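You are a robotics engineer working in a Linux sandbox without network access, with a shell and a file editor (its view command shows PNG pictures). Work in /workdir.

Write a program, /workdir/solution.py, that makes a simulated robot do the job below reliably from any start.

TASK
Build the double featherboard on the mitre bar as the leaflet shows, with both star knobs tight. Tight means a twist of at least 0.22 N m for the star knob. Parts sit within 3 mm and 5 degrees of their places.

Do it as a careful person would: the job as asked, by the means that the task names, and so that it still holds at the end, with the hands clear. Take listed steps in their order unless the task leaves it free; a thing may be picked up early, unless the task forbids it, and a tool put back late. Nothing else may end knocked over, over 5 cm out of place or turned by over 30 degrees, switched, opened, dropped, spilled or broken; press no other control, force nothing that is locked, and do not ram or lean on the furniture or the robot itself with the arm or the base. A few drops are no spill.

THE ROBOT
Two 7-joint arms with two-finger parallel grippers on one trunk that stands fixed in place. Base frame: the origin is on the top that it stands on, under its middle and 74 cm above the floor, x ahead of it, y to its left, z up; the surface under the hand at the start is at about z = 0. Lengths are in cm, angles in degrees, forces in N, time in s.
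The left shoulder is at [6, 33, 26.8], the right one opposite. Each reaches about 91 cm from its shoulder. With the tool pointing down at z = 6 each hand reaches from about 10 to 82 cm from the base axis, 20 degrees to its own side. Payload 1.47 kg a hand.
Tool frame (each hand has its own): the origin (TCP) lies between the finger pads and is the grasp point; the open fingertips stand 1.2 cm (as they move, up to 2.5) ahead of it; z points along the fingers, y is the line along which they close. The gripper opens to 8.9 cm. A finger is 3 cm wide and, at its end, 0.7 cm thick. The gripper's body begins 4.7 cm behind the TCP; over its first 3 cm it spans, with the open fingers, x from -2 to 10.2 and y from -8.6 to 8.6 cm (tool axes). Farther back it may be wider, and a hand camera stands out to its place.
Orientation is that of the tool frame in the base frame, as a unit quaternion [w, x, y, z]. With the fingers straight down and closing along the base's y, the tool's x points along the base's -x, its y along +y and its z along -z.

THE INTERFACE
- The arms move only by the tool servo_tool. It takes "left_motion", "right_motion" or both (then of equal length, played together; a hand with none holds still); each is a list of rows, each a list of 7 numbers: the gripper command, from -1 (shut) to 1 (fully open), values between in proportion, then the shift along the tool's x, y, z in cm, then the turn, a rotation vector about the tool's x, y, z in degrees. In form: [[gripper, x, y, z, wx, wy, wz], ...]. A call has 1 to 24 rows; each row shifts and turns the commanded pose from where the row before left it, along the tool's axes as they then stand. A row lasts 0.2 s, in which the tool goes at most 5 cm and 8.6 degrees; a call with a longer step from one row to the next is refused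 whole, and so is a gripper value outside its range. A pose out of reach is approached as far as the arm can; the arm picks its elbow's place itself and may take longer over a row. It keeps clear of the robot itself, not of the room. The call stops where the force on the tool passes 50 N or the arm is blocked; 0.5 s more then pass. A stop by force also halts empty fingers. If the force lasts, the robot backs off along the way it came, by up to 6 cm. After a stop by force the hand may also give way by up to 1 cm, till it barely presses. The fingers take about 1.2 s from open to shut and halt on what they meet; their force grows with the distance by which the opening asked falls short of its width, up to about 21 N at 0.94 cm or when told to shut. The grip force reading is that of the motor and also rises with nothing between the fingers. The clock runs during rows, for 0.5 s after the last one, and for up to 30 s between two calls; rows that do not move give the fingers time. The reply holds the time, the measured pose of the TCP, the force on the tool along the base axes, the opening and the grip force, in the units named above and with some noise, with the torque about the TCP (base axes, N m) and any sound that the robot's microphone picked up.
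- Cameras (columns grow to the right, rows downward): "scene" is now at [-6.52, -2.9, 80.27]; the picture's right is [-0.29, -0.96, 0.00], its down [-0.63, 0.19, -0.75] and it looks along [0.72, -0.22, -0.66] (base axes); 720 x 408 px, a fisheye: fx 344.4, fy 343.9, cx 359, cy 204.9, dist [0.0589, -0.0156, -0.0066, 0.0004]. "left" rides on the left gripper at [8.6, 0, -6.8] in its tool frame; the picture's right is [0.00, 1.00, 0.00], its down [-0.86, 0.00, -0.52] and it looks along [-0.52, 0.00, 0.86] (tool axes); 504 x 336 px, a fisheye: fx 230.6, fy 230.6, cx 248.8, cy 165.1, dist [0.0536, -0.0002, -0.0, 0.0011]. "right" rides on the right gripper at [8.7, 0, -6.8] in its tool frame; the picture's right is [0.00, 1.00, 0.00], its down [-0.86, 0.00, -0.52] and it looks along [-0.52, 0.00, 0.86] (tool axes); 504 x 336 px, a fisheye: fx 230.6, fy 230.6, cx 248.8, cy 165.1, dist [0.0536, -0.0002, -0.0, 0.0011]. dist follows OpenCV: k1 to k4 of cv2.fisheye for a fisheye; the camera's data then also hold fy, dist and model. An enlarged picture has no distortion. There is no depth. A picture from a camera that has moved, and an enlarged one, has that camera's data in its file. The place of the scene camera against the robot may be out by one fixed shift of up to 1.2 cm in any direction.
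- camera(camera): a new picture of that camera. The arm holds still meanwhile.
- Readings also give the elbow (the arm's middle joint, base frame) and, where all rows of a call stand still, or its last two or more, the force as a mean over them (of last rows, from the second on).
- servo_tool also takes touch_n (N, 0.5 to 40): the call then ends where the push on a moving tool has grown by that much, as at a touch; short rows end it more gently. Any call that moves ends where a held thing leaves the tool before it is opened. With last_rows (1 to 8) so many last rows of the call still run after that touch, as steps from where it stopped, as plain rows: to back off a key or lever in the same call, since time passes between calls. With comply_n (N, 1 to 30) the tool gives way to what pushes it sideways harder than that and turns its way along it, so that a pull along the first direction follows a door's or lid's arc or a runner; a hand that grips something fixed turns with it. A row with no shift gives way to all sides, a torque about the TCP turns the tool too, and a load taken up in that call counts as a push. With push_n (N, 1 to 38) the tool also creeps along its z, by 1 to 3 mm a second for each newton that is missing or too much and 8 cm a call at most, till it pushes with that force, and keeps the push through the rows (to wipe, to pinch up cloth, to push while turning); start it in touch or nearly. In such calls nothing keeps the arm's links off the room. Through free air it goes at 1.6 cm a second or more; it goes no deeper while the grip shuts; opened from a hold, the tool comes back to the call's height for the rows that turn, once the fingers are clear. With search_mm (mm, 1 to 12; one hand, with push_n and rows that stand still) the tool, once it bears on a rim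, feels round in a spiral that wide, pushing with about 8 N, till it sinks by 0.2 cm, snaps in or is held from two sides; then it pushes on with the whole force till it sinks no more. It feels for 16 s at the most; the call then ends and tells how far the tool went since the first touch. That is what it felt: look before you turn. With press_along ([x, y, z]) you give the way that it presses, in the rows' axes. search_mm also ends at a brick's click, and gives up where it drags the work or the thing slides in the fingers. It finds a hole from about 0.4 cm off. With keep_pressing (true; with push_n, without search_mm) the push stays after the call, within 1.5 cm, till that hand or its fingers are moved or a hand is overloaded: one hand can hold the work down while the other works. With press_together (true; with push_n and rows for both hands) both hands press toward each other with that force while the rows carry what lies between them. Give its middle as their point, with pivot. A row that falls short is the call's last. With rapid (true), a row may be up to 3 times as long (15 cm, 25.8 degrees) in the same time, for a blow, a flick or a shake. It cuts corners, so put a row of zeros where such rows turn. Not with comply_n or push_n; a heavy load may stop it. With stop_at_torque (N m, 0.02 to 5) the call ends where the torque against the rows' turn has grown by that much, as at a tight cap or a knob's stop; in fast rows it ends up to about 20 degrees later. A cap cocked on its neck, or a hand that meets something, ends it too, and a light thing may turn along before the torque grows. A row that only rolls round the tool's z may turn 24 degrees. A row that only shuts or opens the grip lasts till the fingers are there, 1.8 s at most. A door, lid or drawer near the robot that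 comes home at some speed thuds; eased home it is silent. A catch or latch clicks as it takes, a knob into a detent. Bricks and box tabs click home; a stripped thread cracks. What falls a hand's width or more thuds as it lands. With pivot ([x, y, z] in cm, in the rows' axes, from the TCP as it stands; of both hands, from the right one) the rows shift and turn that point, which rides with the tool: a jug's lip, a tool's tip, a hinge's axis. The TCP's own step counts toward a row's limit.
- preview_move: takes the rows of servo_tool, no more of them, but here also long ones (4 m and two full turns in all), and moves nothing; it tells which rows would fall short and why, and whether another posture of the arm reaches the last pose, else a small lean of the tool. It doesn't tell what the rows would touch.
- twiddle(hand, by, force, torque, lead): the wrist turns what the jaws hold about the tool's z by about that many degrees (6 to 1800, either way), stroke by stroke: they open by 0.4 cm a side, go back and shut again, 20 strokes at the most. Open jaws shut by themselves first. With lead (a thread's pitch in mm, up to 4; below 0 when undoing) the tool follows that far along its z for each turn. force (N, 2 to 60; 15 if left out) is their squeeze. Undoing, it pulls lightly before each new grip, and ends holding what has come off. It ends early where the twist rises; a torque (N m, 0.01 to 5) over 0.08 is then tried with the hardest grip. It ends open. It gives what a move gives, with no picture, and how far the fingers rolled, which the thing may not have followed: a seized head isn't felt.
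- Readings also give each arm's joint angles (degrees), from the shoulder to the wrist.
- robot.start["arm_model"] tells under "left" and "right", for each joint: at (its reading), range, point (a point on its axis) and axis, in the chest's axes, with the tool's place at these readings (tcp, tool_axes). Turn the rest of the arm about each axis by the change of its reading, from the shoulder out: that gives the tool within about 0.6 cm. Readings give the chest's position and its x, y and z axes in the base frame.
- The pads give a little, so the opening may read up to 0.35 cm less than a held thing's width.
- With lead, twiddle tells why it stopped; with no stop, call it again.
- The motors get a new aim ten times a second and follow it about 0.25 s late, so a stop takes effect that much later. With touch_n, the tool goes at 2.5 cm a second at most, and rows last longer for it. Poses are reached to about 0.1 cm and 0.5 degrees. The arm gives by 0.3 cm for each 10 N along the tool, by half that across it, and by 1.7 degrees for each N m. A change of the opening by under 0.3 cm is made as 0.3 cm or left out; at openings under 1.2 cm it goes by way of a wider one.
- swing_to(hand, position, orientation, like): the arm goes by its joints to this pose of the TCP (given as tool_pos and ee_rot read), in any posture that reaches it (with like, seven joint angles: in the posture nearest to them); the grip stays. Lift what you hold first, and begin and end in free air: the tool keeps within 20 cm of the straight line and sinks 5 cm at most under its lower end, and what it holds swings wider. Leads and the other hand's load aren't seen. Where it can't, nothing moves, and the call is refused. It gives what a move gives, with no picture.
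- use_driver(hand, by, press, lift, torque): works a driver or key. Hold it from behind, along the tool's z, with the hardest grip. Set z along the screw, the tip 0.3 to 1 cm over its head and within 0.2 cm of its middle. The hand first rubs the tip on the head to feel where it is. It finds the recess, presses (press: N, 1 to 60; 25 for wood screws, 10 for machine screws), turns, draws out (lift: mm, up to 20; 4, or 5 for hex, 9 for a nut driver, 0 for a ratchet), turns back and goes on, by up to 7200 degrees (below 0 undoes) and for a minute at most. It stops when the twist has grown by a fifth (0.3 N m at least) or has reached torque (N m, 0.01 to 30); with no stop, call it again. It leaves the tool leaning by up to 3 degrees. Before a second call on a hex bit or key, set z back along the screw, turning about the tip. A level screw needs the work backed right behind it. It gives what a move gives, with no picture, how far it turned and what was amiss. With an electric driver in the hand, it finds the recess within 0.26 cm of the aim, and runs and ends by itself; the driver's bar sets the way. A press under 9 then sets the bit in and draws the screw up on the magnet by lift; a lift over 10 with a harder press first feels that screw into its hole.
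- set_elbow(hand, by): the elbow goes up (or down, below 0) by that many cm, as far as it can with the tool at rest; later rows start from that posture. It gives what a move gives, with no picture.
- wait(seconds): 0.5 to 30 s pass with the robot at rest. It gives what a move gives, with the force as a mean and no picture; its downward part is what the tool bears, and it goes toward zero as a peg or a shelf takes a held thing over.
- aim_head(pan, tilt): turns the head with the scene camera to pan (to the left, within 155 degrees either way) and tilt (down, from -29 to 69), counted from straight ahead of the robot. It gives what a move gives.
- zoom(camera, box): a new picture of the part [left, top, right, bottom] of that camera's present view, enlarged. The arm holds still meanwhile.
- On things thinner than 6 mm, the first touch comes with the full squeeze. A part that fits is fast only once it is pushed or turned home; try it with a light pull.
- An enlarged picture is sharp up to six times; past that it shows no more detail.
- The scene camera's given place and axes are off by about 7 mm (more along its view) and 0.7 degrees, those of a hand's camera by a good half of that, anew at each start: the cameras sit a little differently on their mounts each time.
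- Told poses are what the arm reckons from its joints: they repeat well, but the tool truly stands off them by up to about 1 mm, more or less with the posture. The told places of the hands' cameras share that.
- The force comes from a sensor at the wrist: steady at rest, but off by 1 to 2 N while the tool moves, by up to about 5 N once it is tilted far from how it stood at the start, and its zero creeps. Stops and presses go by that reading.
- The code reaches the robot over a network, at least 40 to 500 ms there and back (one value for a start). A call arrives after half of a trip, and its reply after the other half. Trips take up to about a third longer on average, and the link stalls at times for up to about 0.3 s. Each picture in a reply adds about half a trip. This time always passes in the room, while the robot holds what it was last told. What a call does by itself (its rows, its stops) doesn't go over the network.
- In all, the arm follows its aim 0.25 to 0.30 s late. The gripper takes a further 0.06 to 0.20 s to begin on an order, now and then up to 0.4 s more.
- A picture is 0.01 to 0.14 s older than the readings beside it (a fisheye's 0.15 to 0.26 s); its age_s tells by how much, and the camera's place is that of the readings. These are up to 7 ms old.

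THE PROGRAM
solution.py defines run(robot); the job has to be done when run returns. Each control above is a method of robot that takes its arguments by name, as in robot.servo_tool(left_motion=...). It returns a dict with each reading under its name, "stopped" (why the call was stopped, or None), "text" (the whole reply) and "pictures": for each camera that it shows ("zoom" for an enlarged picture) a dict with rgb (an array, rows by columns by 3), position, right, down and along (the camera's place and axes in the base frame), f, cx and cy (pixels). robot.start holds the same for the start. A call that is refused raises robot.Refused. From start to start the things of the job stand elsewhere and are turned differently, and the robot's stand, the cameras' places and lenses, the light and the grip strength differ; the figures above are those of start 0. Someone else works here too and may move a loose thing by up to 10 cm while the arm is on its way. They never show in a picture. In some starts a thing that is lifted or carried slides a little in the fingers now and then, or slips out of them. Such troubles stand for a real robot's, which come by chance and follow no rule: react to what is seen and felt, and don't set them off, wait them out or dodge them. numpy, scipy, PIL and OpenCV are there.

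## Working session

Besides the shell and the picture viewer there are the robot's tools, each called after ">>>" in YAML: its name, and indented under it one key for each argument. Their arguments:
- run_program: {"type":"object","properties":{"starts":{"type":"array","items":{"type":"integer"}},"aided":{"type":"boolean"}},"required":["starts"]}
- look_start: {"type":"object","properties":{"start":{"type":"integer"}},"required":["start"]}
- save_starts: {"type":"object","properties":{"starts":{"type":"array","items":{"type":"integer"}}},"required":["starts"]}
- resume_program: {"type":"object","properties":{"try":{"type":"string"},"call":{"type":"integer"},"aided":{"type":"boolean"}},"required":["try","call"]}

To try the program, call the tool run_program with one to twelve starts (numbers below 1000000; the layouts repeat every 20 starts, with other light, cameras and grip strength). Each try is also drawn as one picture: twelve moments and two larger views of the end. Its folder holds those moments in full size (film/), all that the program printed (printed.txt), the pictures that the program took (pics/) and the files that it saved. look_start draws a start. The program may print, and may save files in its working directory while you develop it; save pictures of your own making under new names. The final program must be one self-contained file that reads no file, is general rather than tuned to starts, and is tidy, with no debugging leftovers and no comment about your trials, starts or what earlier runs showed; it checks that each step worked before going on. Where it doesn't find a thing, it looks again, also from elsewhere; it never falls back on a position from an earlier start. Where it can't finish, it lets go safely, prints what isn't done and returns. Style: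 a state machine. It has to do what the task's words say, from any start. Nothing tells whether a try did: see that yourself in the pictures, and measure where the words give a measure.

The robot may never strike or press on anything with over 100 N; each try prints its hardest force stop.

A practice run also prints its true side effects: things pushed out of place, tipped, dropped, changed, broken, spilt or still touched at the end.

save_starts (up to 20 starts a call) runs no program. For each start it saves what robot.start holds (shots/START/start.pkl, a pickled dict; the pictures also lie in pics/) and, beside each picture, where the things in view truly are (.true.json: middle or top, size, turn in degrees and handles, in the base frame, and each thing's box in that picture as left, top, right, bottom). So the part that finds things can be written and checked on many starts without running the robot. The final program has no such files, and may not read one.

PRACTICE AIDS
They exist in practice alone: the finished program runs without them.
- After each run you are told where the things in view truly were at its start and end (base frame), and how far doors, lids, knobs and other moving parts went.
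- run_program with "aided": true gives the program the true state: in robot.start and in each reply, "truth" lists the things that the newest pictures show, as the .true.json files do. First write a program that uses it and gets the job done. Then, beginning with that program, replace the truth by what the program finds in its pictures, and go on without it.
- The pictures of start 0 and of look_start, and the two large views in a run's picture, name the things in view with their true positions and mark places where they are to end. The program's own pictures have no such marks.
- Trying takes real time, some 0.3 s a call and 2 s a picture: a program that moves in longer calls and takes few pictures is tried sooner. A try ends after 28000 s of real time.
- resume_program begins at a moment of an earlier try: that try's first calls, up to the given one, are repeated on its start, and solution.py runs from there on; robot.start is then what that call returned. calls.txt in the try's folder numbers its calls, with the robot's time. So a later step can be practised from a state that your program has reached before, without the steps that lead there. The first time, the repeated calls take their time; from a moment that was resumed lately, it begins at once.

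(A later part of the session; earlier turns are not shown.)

```bash
cd /workdir; cat src/5_bench.py
```

```text
# ---------------------------------------------------------------- the bench

BOARD = (-10.0, -39.0, 22.0, 39.0)      # the kit board, from the bar in its cradle
LOW_CARRY = BOARD_TOP + 4.3
MAX_TILT = 35.0                         # a part that leans more has to be stood up first
MAX_LEAN = 62.0                         # leaning more, the wrist would meet the board
PARKING = 27.0                          # an idle hand waits this far to its side of the bar's middle
PUSH_LENGTH = 14                        # takes a wedged part past the stack
MAX_OVERHANG = 0.45                     # fingertips farther below a part would meet the stack too soon


@dataclass
class Grasp:
    tool: np.ndarray
    opening: float

    @property
    def near(self):
        return self.tool @ pose((0, 0, -3.5))

    @property
    def over(self):
        return at_height(self.near, TRAVEL_Z)

    def clearance_on_way(self, obstacles):
        down = np.linspace(self.over[:3, 3], self.near[:3, 3], 12)
        way = np.vstack([down, np.linspace(self.near[:3, 3], self.tool[:3, 3], 4)]) - self.tool[:3, 3]
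        return hand_clearance(self.tool, self.opening, (obstacles - way[:, None]).reshape(-1, 3))

    def resembles(self, other):
        return apart(self.tool, other.tool) < 1.5 and angle_between(self.tool, other.tool) < 25


def holds_on(part, best_yaw):
    """Ways to take a part: the fingertips' pose, a point that they must pass, and a cost."""
    kind, place = part.kind, part.place
    tilt = tilt_of(place)
    if tilt <= MAX_TILT or kind.long:
        first = 90 if kind.period else best_yaw - yaw_of(place)
        yaws = first + np.arange(0, 360, min(kind.period, 180) or 15)
        offsets = (0, 0.9, -0.9, 2.5, -2.5) if kind.long else (0, 0.9, -0.9)
        for yaw, lean, offset in product(yaws, (0, 10, -10, 20, -20), offsets):
            tips = pointing_down((kind.grip_x, 0, kind.grip_z), yaw) @ leaning(lean) @ pose((offset, 0, 0))
            yield place @ tips, apply(place, (kind.grip_x, 0, kind.height)), abs(lean) / 60 + abs(offset) / 6
        return
    if tilt > 180 - MAX_TILT:
        yaws = yaw_of(place) + 90 + np.arange(0, 360, kind.period or 30)
    else:
        heading = np.degrees(np.arctan2(-place[1, 2], -place[0, 2]))
        yaws = (heading, heading + 180) if kind.reversible else (heading,)
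    for yaw, ease in product(yaws, (0, 10, 20, 30)):
        lean = ease - np.clip(tilt - MAX_LEAN, 0, 20)
        yield pointing_down(part.middle, yaw) @ leaning(lean) @ pose((0.6, 0, 0.7)), part.middle, ease / 30


class Bench:
    """What is known to lie where, and where that leaves room for a hand."""

    def __init__(self):
        self.bar = None
        self.todo = leaflet_steps()
        self.fitted = []
        self.loose = []
        self.stands = []
        self.last_seen = {}
        self.false_leads = []
        self.failed_grasps = []

    def work_yaw(self, arm):
        """The fingers close across the bar, with the camera on the inner side."""
        return yaw_of(self.bar) + 90 * arm.outward

    def halves(self):
        x, y = self.bar[:2, 3]
        return [(x + BOARD[0] - 5, y + low, x + BOARD[2] + 2, y + low + 48) for low in (-45, -3)]

    def stack(self):
        return [Sighting(step.kind, self.bar @ step.place, 1.0) for step in self.fitted]

    def floors_in(self, box, kind):
        """The heights to which a part may have fallen, each with its share of box."""
        yield BOARD_TOP, box
        floors = [apply(one.place, one.kind.hull) for one in self.stack() if one.kind.long]
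        if kind.long:    # it may hang on the studs' tips
            floors.append(apply(self.bar, [(x, y, STUD_TOP) for x, y in rectangle(2.5, 2.5)]))
        for points in floors:
            low, high = np.maximum(box[:2], points.min(0)[:2]), np.minimum(box[2:], points.max(0)[:2])
            if all(low < high):
                yield points[:, 2].max(), (*low, *high)

    def loose_in(self, view, kinds, box, fallen=False):
        """The parts of these kinds that show in box and are neither look-alikes nor fitted."""
        alike = {step.kind for step in self.todo if any(step.kind.resembles(kind) for kind in kinds)}
        found = [one for kind in alike
                 for one in sightings(view, kind, box, BOARD_TOP + np.array(kind.rests))]
        if fallen:
            kinds = [form for kind in kinds for form in kind.forms]
            found += [one for kind in kinds for height, share in self.floors_in(box, kind)
                      for one in strays(view, kind, share, height, self.floor_under)]
        found = [one for one in found if not any(map(one.agrees_with, self.false_leads))]
        return [one for one in distinct(view, found) if one.kind in kinds and not any(
            one.kind.resembles(other.kind) and seem_apart(view, one, other) < 1.0 for other in self.stack())]

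    def add(self, found):
        """Notes the sightings; of two that show the same part, the better one stays."""
        candidates, self.loose = sorted(self.loose + found, key=lambda one: -one.merit), []
        for one in candidates:
            alike = [other for other in self.loose if other.kind.name == one.kind.name]
            if all(apart(one.place, other.place) > 2 for other in alike):
                self.loose.append(one)

    def note_fall(self, part):
        """Expects a part that left the fingers to lie right below, and puts it first in line."""
        part.place = level(*part.place[:2, 3], self.floor_under(part.middle), yaw_of(part.place))
        part.match = part.tint = 1.0
        self.last_seen[self.todo[0].kind], self.false_leads = part.place, []

    def floor_under(self, point):
        """The height of what lies highest there: the stack, the kit board or the table."""
        x, y, _ = apply(inverse(self.bar), point)
        tops = [BOARD_TOP + step.seat + step.kind.height for step in self.fitted
                if step.kind.long and step.kind.covers(x, y)]
        return max(tops, default=BOARD_TOP if BOARD[0] < x < BOARD[2] and BOARD[1] < y < BOARD[3] else 0.0)

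    def obstacles(self, part):
        """Points on the cradle, the studs, the stands and all parts but this one."""
        points = [polygon(rectangle(2.9, 12.0), 0.8, 0.4)]
        points += [segment((0, y, 0), (0, y, STUD_TOP), 0.4) for y in STUDS]
        if part.kind.lowest(part.place) < BOARD_TOP - 0.8:
            points.append(polygon([BOARD[:2], BOARD[2:0:-1], BOARD[2:], BOARD[::3]], 0.0, 0.5))
        others = [one for one in self.stack() + self.loose if one is not part]
        return np.vstack([apply(self.bar, np.vstack(points)[:, :3]), *self.stands]
                         + [np.vstack([apply(one.place, one.kind.solid), *one.stand]) for one in others])

    def within_reach(self, arm, tool):
        """Whether the arm gets there clear of the leaflet, the other hand and whatever stands beside."""
        x, y, _ = apply(inverse(self.bar) @ tool, [(0, 0, 0), (0, 0, -WRIST_LENGTH), arm.camera[:3, 3]]).T
        return (x.max() < BOARD[2] and np.abs(y).max() < BOARD[3] + 12
                and (-arm.outward * y).max() < PARKING - 10 and arm.reaches(tool))

    def view_of(self, arm, part):
        """A pose from which the hand's camera sees the part, as near as may be to that of the grasp."""
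        grasp = self.grasp_for(arm, part)
        return grasp.over if grasp else pointing_down((*part.middle[:2], TRAVEL_Z + 3), self.work_yaw(arm))

    def grasp_for(self, arm, part):
        """The grasp within reach that has a good hold and leaves the most room round the hand, if any."""
        kind, best_yaw = part.kind, self.work_yaw(arm)
        floor = min(self.floor_under(part.middle), kind.lowest(part.place) + 0.3) + 0.05
        deepest = max(floor, kind.lowest(part.place) - MAX_OVERHANG)
        obstacles = self.obstacles(part)
        obstacles = obstacles[obstacles[:, 2] > floor]
        closest = obstacles[np.argsort(np.linalg.norm(obstacles - part.middle, axis=1))[:900]]
        options = []
        for (tips, point, cost), extra in product(holds_on(part, best_yaw), (1.6, 0.9)):
            tool, opening = tips @ pose((0, 0, -fingertips(kind.width))), kind.width + extra
            lowest = min(finger_corners(tool, gap)[:, 2].min() for gap in (kind.width, opening))
            back = UP - tool[2, 1] * tool[:3, 1]    # upward, with the part still midway between the fingers
            grasp = Grasp(shifted(tool, max(deepest - lowest, 0) * back / back[2]), opening)
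            overlap = fingertips(kind.width) - apply(inverse(grasp.tool), point)[2]
            room = hand_clearance(grasp.tool, opening, closest)
            if overlap > 0.12 and room > 0:
                cost += abs(wrapped(yaw_of(tool) - best_yaw)) / 400 - min(room, 0.6)
                cost += 0.5 * sum(map(grasp.resembles, self.failed_grasps))
                if kind is WASHER:    # pinched where it overhangs, it flips away
                    cost += 0.5 * any(self.floor_under(part.middle + side * tool[:3, 1]) < floor - 0.4
                                      for side in (-1.3, 1.3))
                options.append((cost - min(overlap, 0.5) - extra / 7, grasp))
        for _, grasp in sorted(options, key=lambda option: option[0]):
            if grasp.clearance_on_way(obstacles) > 0 and self.within_reach(arm, grasp.tool):
                return grasp
        return None

    def push_for(self, arm, part):
        """Where shut fingers come down at the end of a part on the board, and the way to push it."""
        obstacles, hull = self.obstacles(part), apply(part.place, part.kind.hull) - part.middle
        yaws = yaw_of(part.place if part.kind.long else self.bar) + np.array([0, 180])
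        ways = sorted((level(0, 0, 0, yaw)[:3, 1] for yaw in yaws), key=lambda way: -(hull @ way).min())
        for way, yaw in product(ways, yaws) if part.kind.lowest(part.place) < BOARD_TOP + 1 else ():
            tool = pointing_down(part.middle + ((hull @ way).min() - 1.8) * way + fingertips(0) * UP, yaw)
            room = [hand_clearance(shifted(tool, far * way), 0.0, obstacles) for far in range(PUSH_LENGTH)]
            if (min(Grasp(tool, 0.0).clearance_on_way(obstacles), *room) > 0 and self.within_reach(arm, tool)
                    and self.floor_under(part.middle + (PUSH_LENGTH + 4) * way) == BOARD_TOP):
                return tool, way
        raise Setback(f"the {arm.side} hand cannot get at the {part.kind.name}")

    def route(self, part, goal):
        """How far a part can be carried low on its way to goal, and the height that clears the rest."""
        obstacles = self.obstacles(part)
        way = np.linspace((0, 0), goal[:2, 3] - part.place[:2, 3], 20)
        gaps = np.linalg.norm(part.place[:2, 3] + way[:, None] - obstacles[:, :2], axis=2)
        heights = ((gaps < part.kind.radius + 5) * obstacles[:, 2]).max(1) + 1.4
        low = max(np.argmax(heights > LOW_CARRY) - 1, 0)
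        return np.r_[way[low], 0], max(heights.max(), STUD_TIP + 1.5)

    def rest_for(self, arm, part, grip):
        """The tool pose that puts a held part on a free spot, as upright as the hand can lean."""
        kind, obstacles = part.kind, self.obstacles(part)
        lean = np.degrees(np.arctan2(grip[0, 2], -grip[2, 2]))
        lean = np.clip(wrapped(lean - 50, 180 if kind.reversible else 360) + 50, -20, MAX_LEAN)
        spots = apply(self.bar, [(x, y, 0) for x in np.arange(BOARD[0] + 4, BOARD[2] - 5, 2.0)
                                 for y in np.arange(BOARD[1] + 4, BOARD[3] - 3, 2.0)])
        for point in sorted(spots, key=lambda point: np.linalg.norm(point - part.middle)):
            for turn in (0,) if kind.long else (0, 30, -30, 60, -60):
                tool = pointing_down((0, 0, 0), self.work_yaw(arm) + turn) @ leaning(lean)
                anchor = np.r_[apply(tool @ grip, kind.middle)[:2], kind.lowest(tool @ grip)]
                tool = shifted(tool, point - anchor)
                hull = apply(tool @ grip, kind.hull[::3])
                if (all(self.floor_under(corner) == BOARD_TOP for corner in hull)
                        and np.linalg.norm(hull[:, None, :2] - obstacles[:, :2], axis=2).min() > 2.0
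                        and hand_clearance(tool, kind.width + 1.6, obstacles) > 0.8
                        and self.within_reach(arm, tool)):
                    return tool
        raise Setback(f"there is no free spot for the {kind.name}")
```

```bash
cd /workdir; sed -n 1,300p src/6_job.py
```

```text
# ---------------------------------------------------------------- the job

THREAD_PITCH_MM = 1.25
KNOB_TORQUE = 0.35
LEAST_KNOB_TURN = 1400
MAX_RETRIES = 14
MAX_BUMPS = 2
MAX_SWING = 28.0
HAND_OVER = (40.0, 0.0, 30.0)
ARM_ERROR = 0.4     # how far a hand may stand off its readings, from one posture to the next
CALIBRATION_VIEWS = ((-55, 3, 5), (40, -4, -5), (100, 4, -4), (155, -3, 5), (0, 4, 5), (0, -3, -6))
SEARCH_VIEWS = ((7, 26), (12, 9), (-6, 9), (-6, -9), (12, -9), (7, -26))
FEELING_OFFSETS = [(0, 0, 0)] * 2 + [radius * level(0, 0, 0, yaw + side)[:3, 1]
                                     for radius, gap in ((0.2, 60), (0.42, 30))
                                     for yaw in range(0, 180, gap) for side in (0, 180)]


class Job:
    """The state machine: each state is a method that returns the next one."""

    def __init__(self, robot):
        self.setbacks = (Setback, robot.Refused, ValueError, cv2.error)     # the last two: a fit broke down
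        self.arms = [Arm(robot, "left"), Arm(robot, "right")]
        self.head = Head(robot)
        self.bench = Bench()
        self.retries = 0                # since the last part was fitted
        self.arm = None                 # the arm at work
        self.studs_seen_by = None       # the arm that has measured them since they were last touched
        self.part = None                # the part being fetched or held
        self.grip = None                # its pose in the tool's frame
        self.sight_error = np.zeros(3)  # what the hand's camera adds to that pose
        self.hanging_force = 0.0        # what the wrist reads while it hangs free
        self.misses = 0                 # times it came down on the studs' tips
        self.felt_tips = STUD_TIP       # their height, by this arm's readings
        self.lifted = False             # it has left the spot where it lay
        self.home = False               # it was felt to be seated, or tight
        self.turned = 0.0               # how far a knob has been screwed on

    def run(self):
        state = self.find_bar
        while state:
            try:
                state = state()
            except self.setbacks as setback:
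                state = self.retry(self.recover, setback)

    def retry(self, state, reason):
        print(reason)
        self.retries += 1
        hopeless = self.retries > MAX_RETRIES or sum(arm.bumps for arm in self.arms) > MAX_BUMPS
        return self.give_up if hopeless else state

    @property
    def step(self):
        return self.bench.todo[0]

    @property
    def kind(self):
        return self.step.kind

    # ---- helpers

    def park(self, arm):
        """Takes a hand out of the way, its camera turned away from the other hand."""
        x, y = self.bench.bar[:2, 3]
        arm.travel(pointing_down((max(x + 7, 35), y + PARKING * arm.outward, 24), -90 * arm.outward))

    def other(self, arm):
        return self.arms[arm is self.arms[0]]

    def use(self, arm):
        self.park(self.other(arm))
        self.arm = arm

    def use_arm_near(self, place):
        side = place[1, 3] - self.bench.bar[1, 3]
        self.use(self.arms[0 if side > 8 or (side > -8 and place[1, 3] > 6) else 1])

    def stand_over_bar(self, turn=0):
        arm = self.arm
        yaw = self.bench.work_yaw(arm) + turn * arm.outward
        arm.jaws(FULL_OPENING)
        arm.travel(pointing_down((*arm.bar[:2, 3], CLEAR_Z + 1), yaw))

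    def measure_studs(self):
        """Renews this arm's idea of the bar's pose from the studs that have no knob yet."""
        capped = [step.y for step in self.bench.fitted if step.kind is KNOB]
        for turn in (0, 50, 100):
            self.stand_over_bar(turn)
            if self.sees_studs([y for y in STUDS if y not in capped]):
                self.studs_seen_by = self.arm
                return
        if self.kind not in self.bench.last_seen:    # else the part that fell may lie on their tips
            raise Setback("the studs are not where they were")

    def sees_studs(self, studs):
        """Looks for these studs' tips and, if they show, moves the arm's idea of the bar to suit."""
        arm, tips = self.arm, stud_tips(self.step.seat + 1.0, studs)
        view = arm.look(apply(arm.bar, tips.top[:, :3]), 1.6)
        seen = best_fit(view, tips, arm.bar, (0.15, 0.15, 0, 0, 0, 0.6 if len(studs) > 1 else 0), ARM_ERROR)
        if seen.match > 0.45:
            arm.bar = seen.place
        return seen.match > 0.45

    def descend(self, grasp):
        """Brings the open fingers close over a part, feeling for anything in their way."""
        arm = self.arm
        if apart(arm.aim, grasp.near) > 1 or angle_between(arm.aim, grasp.tool) > 8:
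            arm.travel(grasp.over)
        arm.jaws(grasp.opening)
        if arm.aim[2, 3] > max(grasp.near[2, 3], CLEAR_Z) + 1:
            arm.go(at_height(grasp.near, max(grasp.near[2, 3], CLEAR_Z)))
        if arm.move(grasp.near, 2.5, touch_n=6.0):
            self.bench.failed_grasps.append(grasp)
            raise Setback(f"something is in the way to the {self.kind.name}")

    def check_hold(self):
        if not self.arm.holds(self.kind):
            raise Setback(f"the {self.kind.name} slipped in the fingers or out of them")

    def held(self):
        return self.arm.tool @ self.grip

    def look_in_hand(self, way, slack):
        """The part's pose in the tool's frame as the hand's camera sees it, or None."""
        arm, kind = self.arm, self.part.kind
        view = arm.look(apply(self.held(), kind.hull), 0.8)
        self.check_hold()
        view.pose = arm.camera @ arm.mount
        seen = held_place(view, kind, shifted(self.grip, self.sight_error), way, slack)
        return shifted(seen.place, -self.sight_error) if seen.match > 0.4 else None

    def renew_grip(self):
        """Looks whether the part has slid down or swung in the fingers; tells whether it showed."""
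        seen = self.look_in_hand(-UP @ self.arm.tool[:3, :3], 0.02)
        if seen is not None:
            self.grip = seen
        return seen is not None

    def tool_over(self, height):
        """The tool pose that holds the part level over its place, its underside at that height."""
        arm, kind = self.arm, self.kind
        place = at_height(arm.bar @ self.step.place, height) @ pose(FEELING_OFFSETS[self.misses])
        yaw = self.bench.work_yaw(arm) + (120 if kind is KNOB and arm.side == "left" else 0)
        turn = wrapped(yaw - yaw_of(place @ inverse(self.grip)))
        if kind.long:
            turn = kind.period * round(turn / kind.period)
        return place @ level(0, 0, 0, turn) @ inverse(self.grip)

    def convey(self, target, speed):
        """Moves the held part through free air."""
        stopped = self.arm.move(target, speed)
        self.part.place = self.held()
        self.check_hold()
        if stopped:
            raise Setback(f"carrying the {self.kind.name} was stopped: {stopped}")

    def lift_to(self, height, speed):
        rise = height - self.part.kind.lowest(self.held())
        if rise > 0.1:
            self.convey(shifted(self.arm.aim, rise * UP), speed)

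    def bring_over(self, height, speed):
        for target in self.arm.way_to(self.tool_over(height)):
            self.convey(target, speed)

    def sink_to(self, height, speed, force):
        """Lowers the held part's underside to that height; tells whether it touched on the way."""
        drop = self.held()[2, 3] - height
        touched = self.arm.move(shifted(self.arm.aim, -drop * UP), speed, touch_n=force)
        self.check_hold()
        return bool(touched)

    def on_studs(self):
        """Whether the held part is clearly below the studs' tips, as far as the stack leaves room."""
        place = self.held()
        depth = np.clip((STUD_TOP - self.step.seat - MAX_OVERHANG) / 2, 0.3, 0.8)
        return apart(place, self.arm.bar @ self.step.place) < 0.9 and place[2, 3] < STUD_TIP - depth

    def let_go(self):
        """Opens the fingers a little and draws them off the part."""
        arm = self.arm
        if arm.command < -0.9:
            arm.jaws(arm.opening + 1.2)
        if arm.aim[2, 3] < CLEAR_Z:
            arm.move(arm.aim @ pose((0, 0, -2.5)) if tilt_of(arm.aim) < 150 else arm.aim, 4.0)
            arm.rise(CLEAR_Z + 1, 6.0)

    # ---- states: getting ready

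    def find_bar(self):
        """Looks for the mitre bar, with the head turned several ways if need be."""
        box = (12, -32, 52, 32)
        for pan, tilt in ((0, 62), (20, 60), (-20, 60)):
            self.head.turn(pan, tilt)
            found = sightings(self.head.look(box), BAR, box, [BOARD_TOP], slack=1.0)
            if found:
                x, y = found[0].place[:2, 3]
                self.bench.bar = level(x, y, BOARD_TOP, wrapped(yaw_of(found[0].place), 180))
                return self.calibrate
            for arm in self.arms:
                arm.travel(pointing_down((38, 36 * arm.outward, 30), 90 * arm.outward))
        raise Setback("the mitre bar is not in sight")

    def calibrate(self):
        """Learns how a hand's camera truly sits, from views of the bar from several sides."""
        bench, arm = self.bench, next((arm for arm in self.arms if arm.bar is None), None)
        if arm is None:
            return self.survey
        self.use(arm)
        arm.jaws(FULL_OPENING)
        views, bars, cameras = [], [], []
        for turn, x, y in CALIBRATION_VIEWS:
            arm.travel(pointing_down(apply(at_height(bench.bar, TRAVEL_Z), (x, y, 0)),
                                     bench.work_yaw(arm) + (turn + 7 * self.retries) * arm.outward))
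            view = arm.look(apply(bench.bar, BAR.hull), 1.5)
            found = sightings(view, BAR, box_round(bench.bar, 4), BOARD_TOP + np.array([-1, 0, 1]), 1.0)
            if found:
                place = fit([view], BAR, found[0].place, (0.3, 0.3, 0.3, 0.7, 0.7, 1), (0.2, 0.1))[0]
                views.append(view)
                bars.append(place @ level(0, 0, 0, 0 if place[:3, 1] @ bench.bar[:3, 1] > 0 else 180))
                cameras.append(inverse(arm.tool) @ view.told)
        if len(views) < 5:
            raise Setback("the hand's camera does not see the mitre bar well")
        mount, bar = mount_from(views, bars)
        for view in views:
            view.pose = view.told @ mount
        bar, change = fit(views, BAR, bar, (0.2, 0.2, 0, 0, 0, 0.3), (0.15, 0.08, 0.05), (0.2,) * 6)
        if np.median([outline_match(view, BAR, bar) for view in views]) < 0.6:
            raise Setback("the views of the mitre bar do not agree")
        arm.camera = frame(np.mean(cameras, 0)[:3, :3], np.mean(cameras, 0)[:3, 3])
        arm.mount, arm.bar, bench.bar = mount @ change, bar, bar
        return self.calibrate

    def survey(self):
        """Notes where the loose parts lie, from the head with both arms out of the way."""
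        bench = self.bench
        for arm in self.arms:
            self.park(arm)
        self.head.turn(0, 62)
        if not bench.fitted:
            view = self.head.look(box_round(bench.bar, 14))
            for found in sightings(view, BAR, box_round(bench.bar, 4), [BOARD_TOP], 0.3)[:1]:
                seen = level(*found.place[:3, 3], wrapped(yaw_of(found.place), 180))
                self.head.mount = inverse(view.told) @ bench.bar @ inverse(seen) @ view.pose
        bench.loose = []
        views = [(self.head.look(box), box) for box in bench.halves()]
        for view, box in views:
            bench.add(bench.loose_in(view, {step.kind for step in bench.todo}, box))
        known = [one for one in bench.loose if one.kind is self.kind and one.match > 0.75]
        if len(known) < sum(step.kind is self.kind for step in bench.todo):
            for view, box in views:
                bench.add(bench.loose_in(view, [self.kind], box, fallen=True))
        return self.choose

    # ---- states: fetching a part

    def choose(self):
        """Picks the leaflet's next part, the arm on its side and, of two studs, the farther."""
        bench = self.bench
        known = [one for one in bench.loose if one.kind in self.kind.forms]
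        if not known:
            return self.search
        self.part = likeliest(known, bench.bar)
        pair = [step for step in bench.todo if step.kind is self.kind]
        pair.sort(key=lambda step: -apart(bench.bar @ step.place, self.part.place))
        bench.todo[:len(pair)] = pair
        self.use_arm_near(self.part.place)
        if self.studs_seen_by is not self.arm:
            self.measure_studs()
        return self.approach

    def search(self):
        """Looks with the hands' cameras where the part was last known to be, then all over the board."""
        bench = self.bench
        spots = [bench.last_seen[self.kind]] if self.kind in bench.last_seen else []
        for place in spots + [bench.bar @ pose((x, y, 0)) for x, y in SEARCH_VIEWS]:
            self.use_arm_near(place)
            over = pointing_down((*place[:2, 3], TRAVEL_Z + 3), bench.work_yaw(self.arm) + 20 * self.retries)
            if self.arm.posture(over) is not None:
                self.arm.jaws(FULL_OPENING)
                self.arm.travel(over)
                box = box_round(over, 14)
                found = bench.loose_in(self.arm.look(box_corners(box)), [self.kind], box, fallen=True)
                if found:
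                    bench.add(found)
                    return self.choose
        bench.false_leads = []
        self.retries += 2
        raise Setback(f"no loose {self.kind.name} is in sight")

    def approach(self):
        """Goes over the part and measures it from high up and from close by."""
        arm, kind, part, bench = self.arm, self.kind, self.part, self.bench
        arm.travel(bench.view_of(arm, part))
        arm.jaws(FULL_OPENING)
        found = []
        for margin in (1.5, 12.0):
            box = box_round(part.place, margin)
            far = arm.look(apply(part.place, kind.hull), margin + 1)
```

```bash
cd /workdir; sed -n 300,570p src/6_job.py
```

```text
            far = arm.look(apply(part.place, kind.hull), margin + 1)
            seen = bench.loose_in(far, [kind], box)
            if not seen or seen[0].match < 0.8 or kind in bench.last_seen:
                seen = bench.loose_in(far, [kind], box, fallen=True)
            found = seen or found
            if found and found[0].match > 0.7:
                break
        if not found:
            bench.false_leads.append(replace(part))
            return self.retry(self.survey, f"the {kind.name} is no longer where it was")
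        expected, best = part.place, likeliest(found, part.place)
        part.kind, part.place = best.kind, best.place
        if apart(part.place, expected) > 2.5:
            return self.retry(self.choose, f"the {kind.name} has moved")
        grasp = bench.grasp_for(arm, part)
        if not grasp:
            return self.push_out
        self.descend(grasp)
        seen = close_place(far, arm.look(apply(part.place, kind.hull), 0.8), part)
        if seen.match < 0.4:
            bench.false_leads.append(replace(part))
            return self.retry(self.approach, f"the {kind.name} does not lie as it seemed")
        part.place = seen.place
        return self.grasp

    def grasp(self):
        """Closes the fingers on the part, which centres it, and notes how it looks in them."""
        arm, kind, part, bench = self.arm, self.kind, self.part, self.bench
        grasp = bench.grasp_for(arm, part)
        if not grasp:
            return self.push_out
        self.descend(grasp)
        touched = arm.move(grasp.tool, 2.0, touch_n=4.0)
        leeway = 0.4 * kind.height if kind.long else 0.15
        if not touched or arm.aim[2, 3] < grasp.tool[2, 3] + leeway:
            arm.jaws(0.0)
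        if not arm.holds(kind):
            bench.failed_grasps.append(grasp)
            self.let_go()
            state = self.push_out if kind.long and len(bench.failed_grasps) % 3 == 0 else self.approach
            return self.retry(state, f"the fingers did not get hold of the {kind.name}")
        bench.stands += part.stand
        grip = inverse(arm.tool) @ part.place
        self.grip, self.sight_error = shifted(grip, (0, -apply(grip, kind.middle)[1], 0)), np.zeros(3)
        self.lifted, self.home, self.misses, self.turned = True, False, 0, 0.0
        if tilt_of(part.place) > MAX_TILT:
            return self.retry(self.set_down, f"the {kind.name} has to be stood up")
        if part.kind is not kind:
            return self.retry(self.turn_over, f"the {kind.name} lies upside down")
        seen = self.look_in_hand((1, 0, 0), 0.1)
        if seen is not None:
            self.sight_error = np.clip(seen[:3, 3] - self.grip[:3, 3], -0.06, 0.06) * (1, 0, 1)
            self.grip = shifted(seen, -self.sight_error)
        return self.carry

    def carry(self):
        """Brings the part over the studs; where there is room it stays low, in case it should fall."""
        arm = self.arm
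        low_way, height = self.bench.route(self.part, arm.bar @ self.step.place)
        self.convey(shifted(arm.aim, 1.5 * UP), 3.0)
        if np.linalg.norm(low_way) > 3:
            self.lift_to(LOW_CARRY, 6.0)
            self.convey(shifted(arm.aim, low_way), 8.0)
        self.lift_to(height, 8.0)
        self.bring_over(height, 10.0)
        return self.enter

    # ---- states: fitting a part

    def enter(self):
        """Lines the part up as it now sits in the fingers and feels it onto the studs' tips."""
        if not self.renew_grip() and self.retries < MAX_RETRIES / 2:
            raise Setback(f"the {self.kind.name} does not sit in the fingers as it was taken")
        if tilt_of(self.grip) < 180 - MAX_SWING:
            raise Setback(f"the {self.kind.name} has swung in the fingers")
        self.hanging_force = self.arm.value("ft_force")[2]
        self.bring_over(STUD_TIP + 1.0, 3.0)
        touched = self.sink_to(STUD_TIP - 1.2, 0.7, 5.0)
        self.felt_tips = self.held()[2, 3] if touched else STUD_TIP
        if self.kind is KNOB:
            return self.start_thread if touched else self.miss
        return self.lower if self.on_studs() else self.miss

    def miss(self):
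        """Lifts the part off the tips for another try, a little to one side."""
        self.lift_to(STUD_TIP + 1.5, 3.0)
        if self.misses + 1 == len(FEELING_OFFSETS):
            raise Setback(f"the {self.kind.name} does not go onto the studs")
        self.misses += 1
        return self.sight_stud if self.misses == 1 else self.enter

    def sight_stud(self):
        """Holds the part aside to see a stud from this very posture, on which the arm's errors depend."""
        arm = self.arm
        to_camera = unit(((arm.tool @ arm.camera)[:3, 3] - self.held()[:3, 3]) * (1, 1, 0))
        stud = self.step.y or max(STUDS, key=lambda y: y * arm.bar[:3, 1] @ to_camera)
        self.convey(shifted(arm.aim, 4.0 * (arm.bar[:3, 0] if self.kind.long else -to_camera)), 5.0)
        arm.bar = at_height(arm.bar, self.felt_tips - STUD_TOP)
        self.sees_studs([stud])
        arm.bar = at_height(arm.bar, BOARD_TOP)
        return self.enter

    def lower(self):
        """Slides the part down the studs until it or the fingertips meet the stack."""
        seat = BOARD_TOP + self.step.seat
        for _ in range(3):
            tips = finger_corners(self.arm.tool, self.kind.width)[:, 2].min()
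            stop = seat + max(self.held()[2, 3] - tips, 0)
            if self.held()[2, 3] < stop + 0.6 or not self.sink_to(stop + 0.4, 2.5, 8.0):
                self.sink_to(seat - 0.3, 0.4, 3.0)
            if self.held()[2, 3] < stop + 0.3:
                self.home = True
                return self.verify
            self.renew_grip()
        raise Setback(f"the {self.kind.name} sticks on the studs")

    def start_thread(self):
        """Turns the knob into its first thread and tries it with a light pull before letting go."""
        arm = self.arm
        rows = [np.r_[0, 0, 0, -8.0 * self.grip[:3, 2]]] * 24
        arm.servo(rows, push_n=4.0, pivot=self.grip[:3, 3].tolist(), stop_at_torque=0.15)
        arm.aim = start = arm.tool
        for _ in range(8):
            arm.move(shifted(arm.aim, 0.1 * UP), 0.5)
            arm.rest(3)
            self.check_hold()
            if arm.value("ft_force")[2] < self.hanging_force - 2.0:
                arm.move(shifted(arm.aim, -0.1 * UP), 0.5)
                self.part.place = self.held()
                return self.tighten
            if arm.tool[2, 3] > start[2, 3] + 0.3:
                break
        return self.miss

    def tighten(self):
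        """Takes the knob squarely on the stud's axis and screws it down until the twist rises."""
        arm, knob = self.arm, self.part.place
        arm.jaws(KNOB.width + 1.2)
        yaw = yaw_of(arm.aim) + wrapped(yaw_of(knob) + 90 - yaw_of(arm.aim), KNOB.period)
        tool = pointing_down((*(arm.bar @ self.step.place)[:2, 3],
                              knob[2, 3] + KNOB.grip_z + fingertips(KNOB.width)), yaw)
        arm.go(at_height(tool, max(tool[2, 3], arm.aim[2, 3])), 4.0)
        arm.move(tool, 2.0, touch_n=4.0)
        stopped = None
        while not stopped and self.turned < 3 * LEAST_KNOB_TURN:
            stopped = arm.twiddle(by=1080, lead=THREAD_PITCH_MM, torque=KNOB_TORQUE)
            self.turned += max(abs(arm.reading.get("fingers rolled", 0.0)), 0 if stopped else 360)
        if "torque" not in (stopped or ""):
            raise Setback(f"the star knob does not get tight: {stopped or 'it keeps turning'}")
        if self.turned < LEAST_KNOB_TURN:
            arm.twiddle(by=-self.turned - 360, lead=-THREAD_PITCH_MM)
            self.turned = 0.0
            raise Setback("the star knob binds before it is down")
        self.home = True
        return self.verify

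    def verify(self):
        """Lets go and looks from over the bar whether the part lies in its place."""
        arm, kind, bench = self.arm, self.kind, self.bench
        self.let_go()
        self.studs_seen_by = None
        for turn in (0, 70) if self.home else (0,):
            self.stand_over_bar(turn)
            if not self.home and kind is not KNOB:
                self.sees_studs(STUDS)
            place = arm.bar @ self.step.place
            seen = fitted_place(arm.look(apply(place, kind.hull), 0.8), kind, place, ARM_ERROR * self.home)
            if seen.match > 0.45:
                break
        else:
            self.lifted = False
            bench.note_fall(self.part)
            return self.choose
        if kind is KNOB and not self.home:
            self.part.place = seen.place
            return self.tighten
        print(f"{kind.name} fitted")
        bench.fitted.append(bench.todo.pop(0))
        bench.loose.remove(self.part)
        bench.failed_grasps = []
        self.lifted, self.retries = False, 0
        if not bench.todo:
            return self.finish
        self.measure_studs()
        return self.choose

    # ---- states: trouble and the end

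    def push_out(self):
        """Pushes a part that lies wedged in to where the fingers have room beside it."""
        arm = self.arm
        if self.retries > 1:    # else a fresh look comes first
            tool, way = self.bench.push_for(arm, self.part)
            arm.travel(at_height(tool, CLEAR_Z))
            arm.jaws(0.0)
            if not arm.move(tool, 2.5, touch_n=4.0):
                arm.move(shifted(tool, PUSH_LENGTH * way), 2.5, touch_n=10.0)
            self.let_go()
        return self.retry(self.survey, f"the fingers had no room at the {self.kind.name}")

    def turn_over(self):
        """Passes a comb that is upside down to the other hand, which takes it from its top side."""
        giver, taker, kind = self.arm, self.other(self.arm), self.kind
        self.lift_to(CLEAR_Z, 4.0)
        self.renew_grip()
        giver.travel(giver.facing(HAND_OVER, kind.width))
        self.part.place = self.held()
        self.check_hold()
        along = apply(inverse(self.grip), (0, 0, fingertips(kind.width)))[1]
        beside = (kind.grip_x, along - np.copysign(4.0, along), kind.height - kind.grip_z)
        tool = taker.facing(apply(self.held(), beside), kind.width)
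        taker.jaws(kind.width + 2.0)
        taker.travel(tool @ pose((0, 0, -8)))
        if not taker.move(tool, 2.5, touch_n=6.0):
            taker.jaws(0.0)
        if taker.holds(kind):
            self.part.kind, self.part.place = kind, self.held() @ pose((0, 0, kind.height), (180, 0, 0))
            self.arm, self.grip = taker, inverse(taker.tool) @ self.part.place
        idle = self.other(self.arm)
        idle.jaws(kind.width + 2.0)
        idle.go(idle.aim @ pose((0, 0, -10)), 5.0)
        return self.set_down

    def set_down(self):
        """Puts the held part on a free spot of the board, to take it afresh."""
        arm = self.arm
        self.use(arm)
        tool = self.bench.rest_for(arm, self.part, self.grip)
        arm.rise(arm.aim[2, 3] + 2.0, 3.0)
        arm.travel(shifted(tool, 2.5 * UP))
        arm.move(shifted(tool, -0.8 * UP), 1.0, touch_n=3.0)
        self.part.place, self.lifted = self.held(), False
        self.let_go()
        return self.choose

    def recover(self):
        """After a setback: finds out what the hand holds and carries on from there."""
        if self.arm and self.arm.loaded():
            return self.verify if self.on_studs() else self.set_down
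        if self.lifted:
            return self.verify
        if self.arm:
            self.let_go()
        return self.survey if all(arm.bar is not None for arm in self.arms) else self.find_bar

    def finish(self):
        self.clear_hands()
        print("the featherboard is built")

    def give_up(self):
        with suppress(*self.setbacks):
            if self.arm and self.arm.loaded() and not self.on_studs():
                self.set_down()
        self.clear_hands()
        print("not done:", ", ".join(step.kind.name for step in self.bench.todo))

    def clear_hands(self):
        with suppress(*self.setbacks):
            if self.arm:
                if self.arm.loaded():
                    self.arm.move(at_height(self.arm.aim, 3.0), 2.0, touch_n=3.0)
                self.let_go()
                for arm in self.arms:
                    self.park(arm)


def run(robot):
    Job(robot).run()
```

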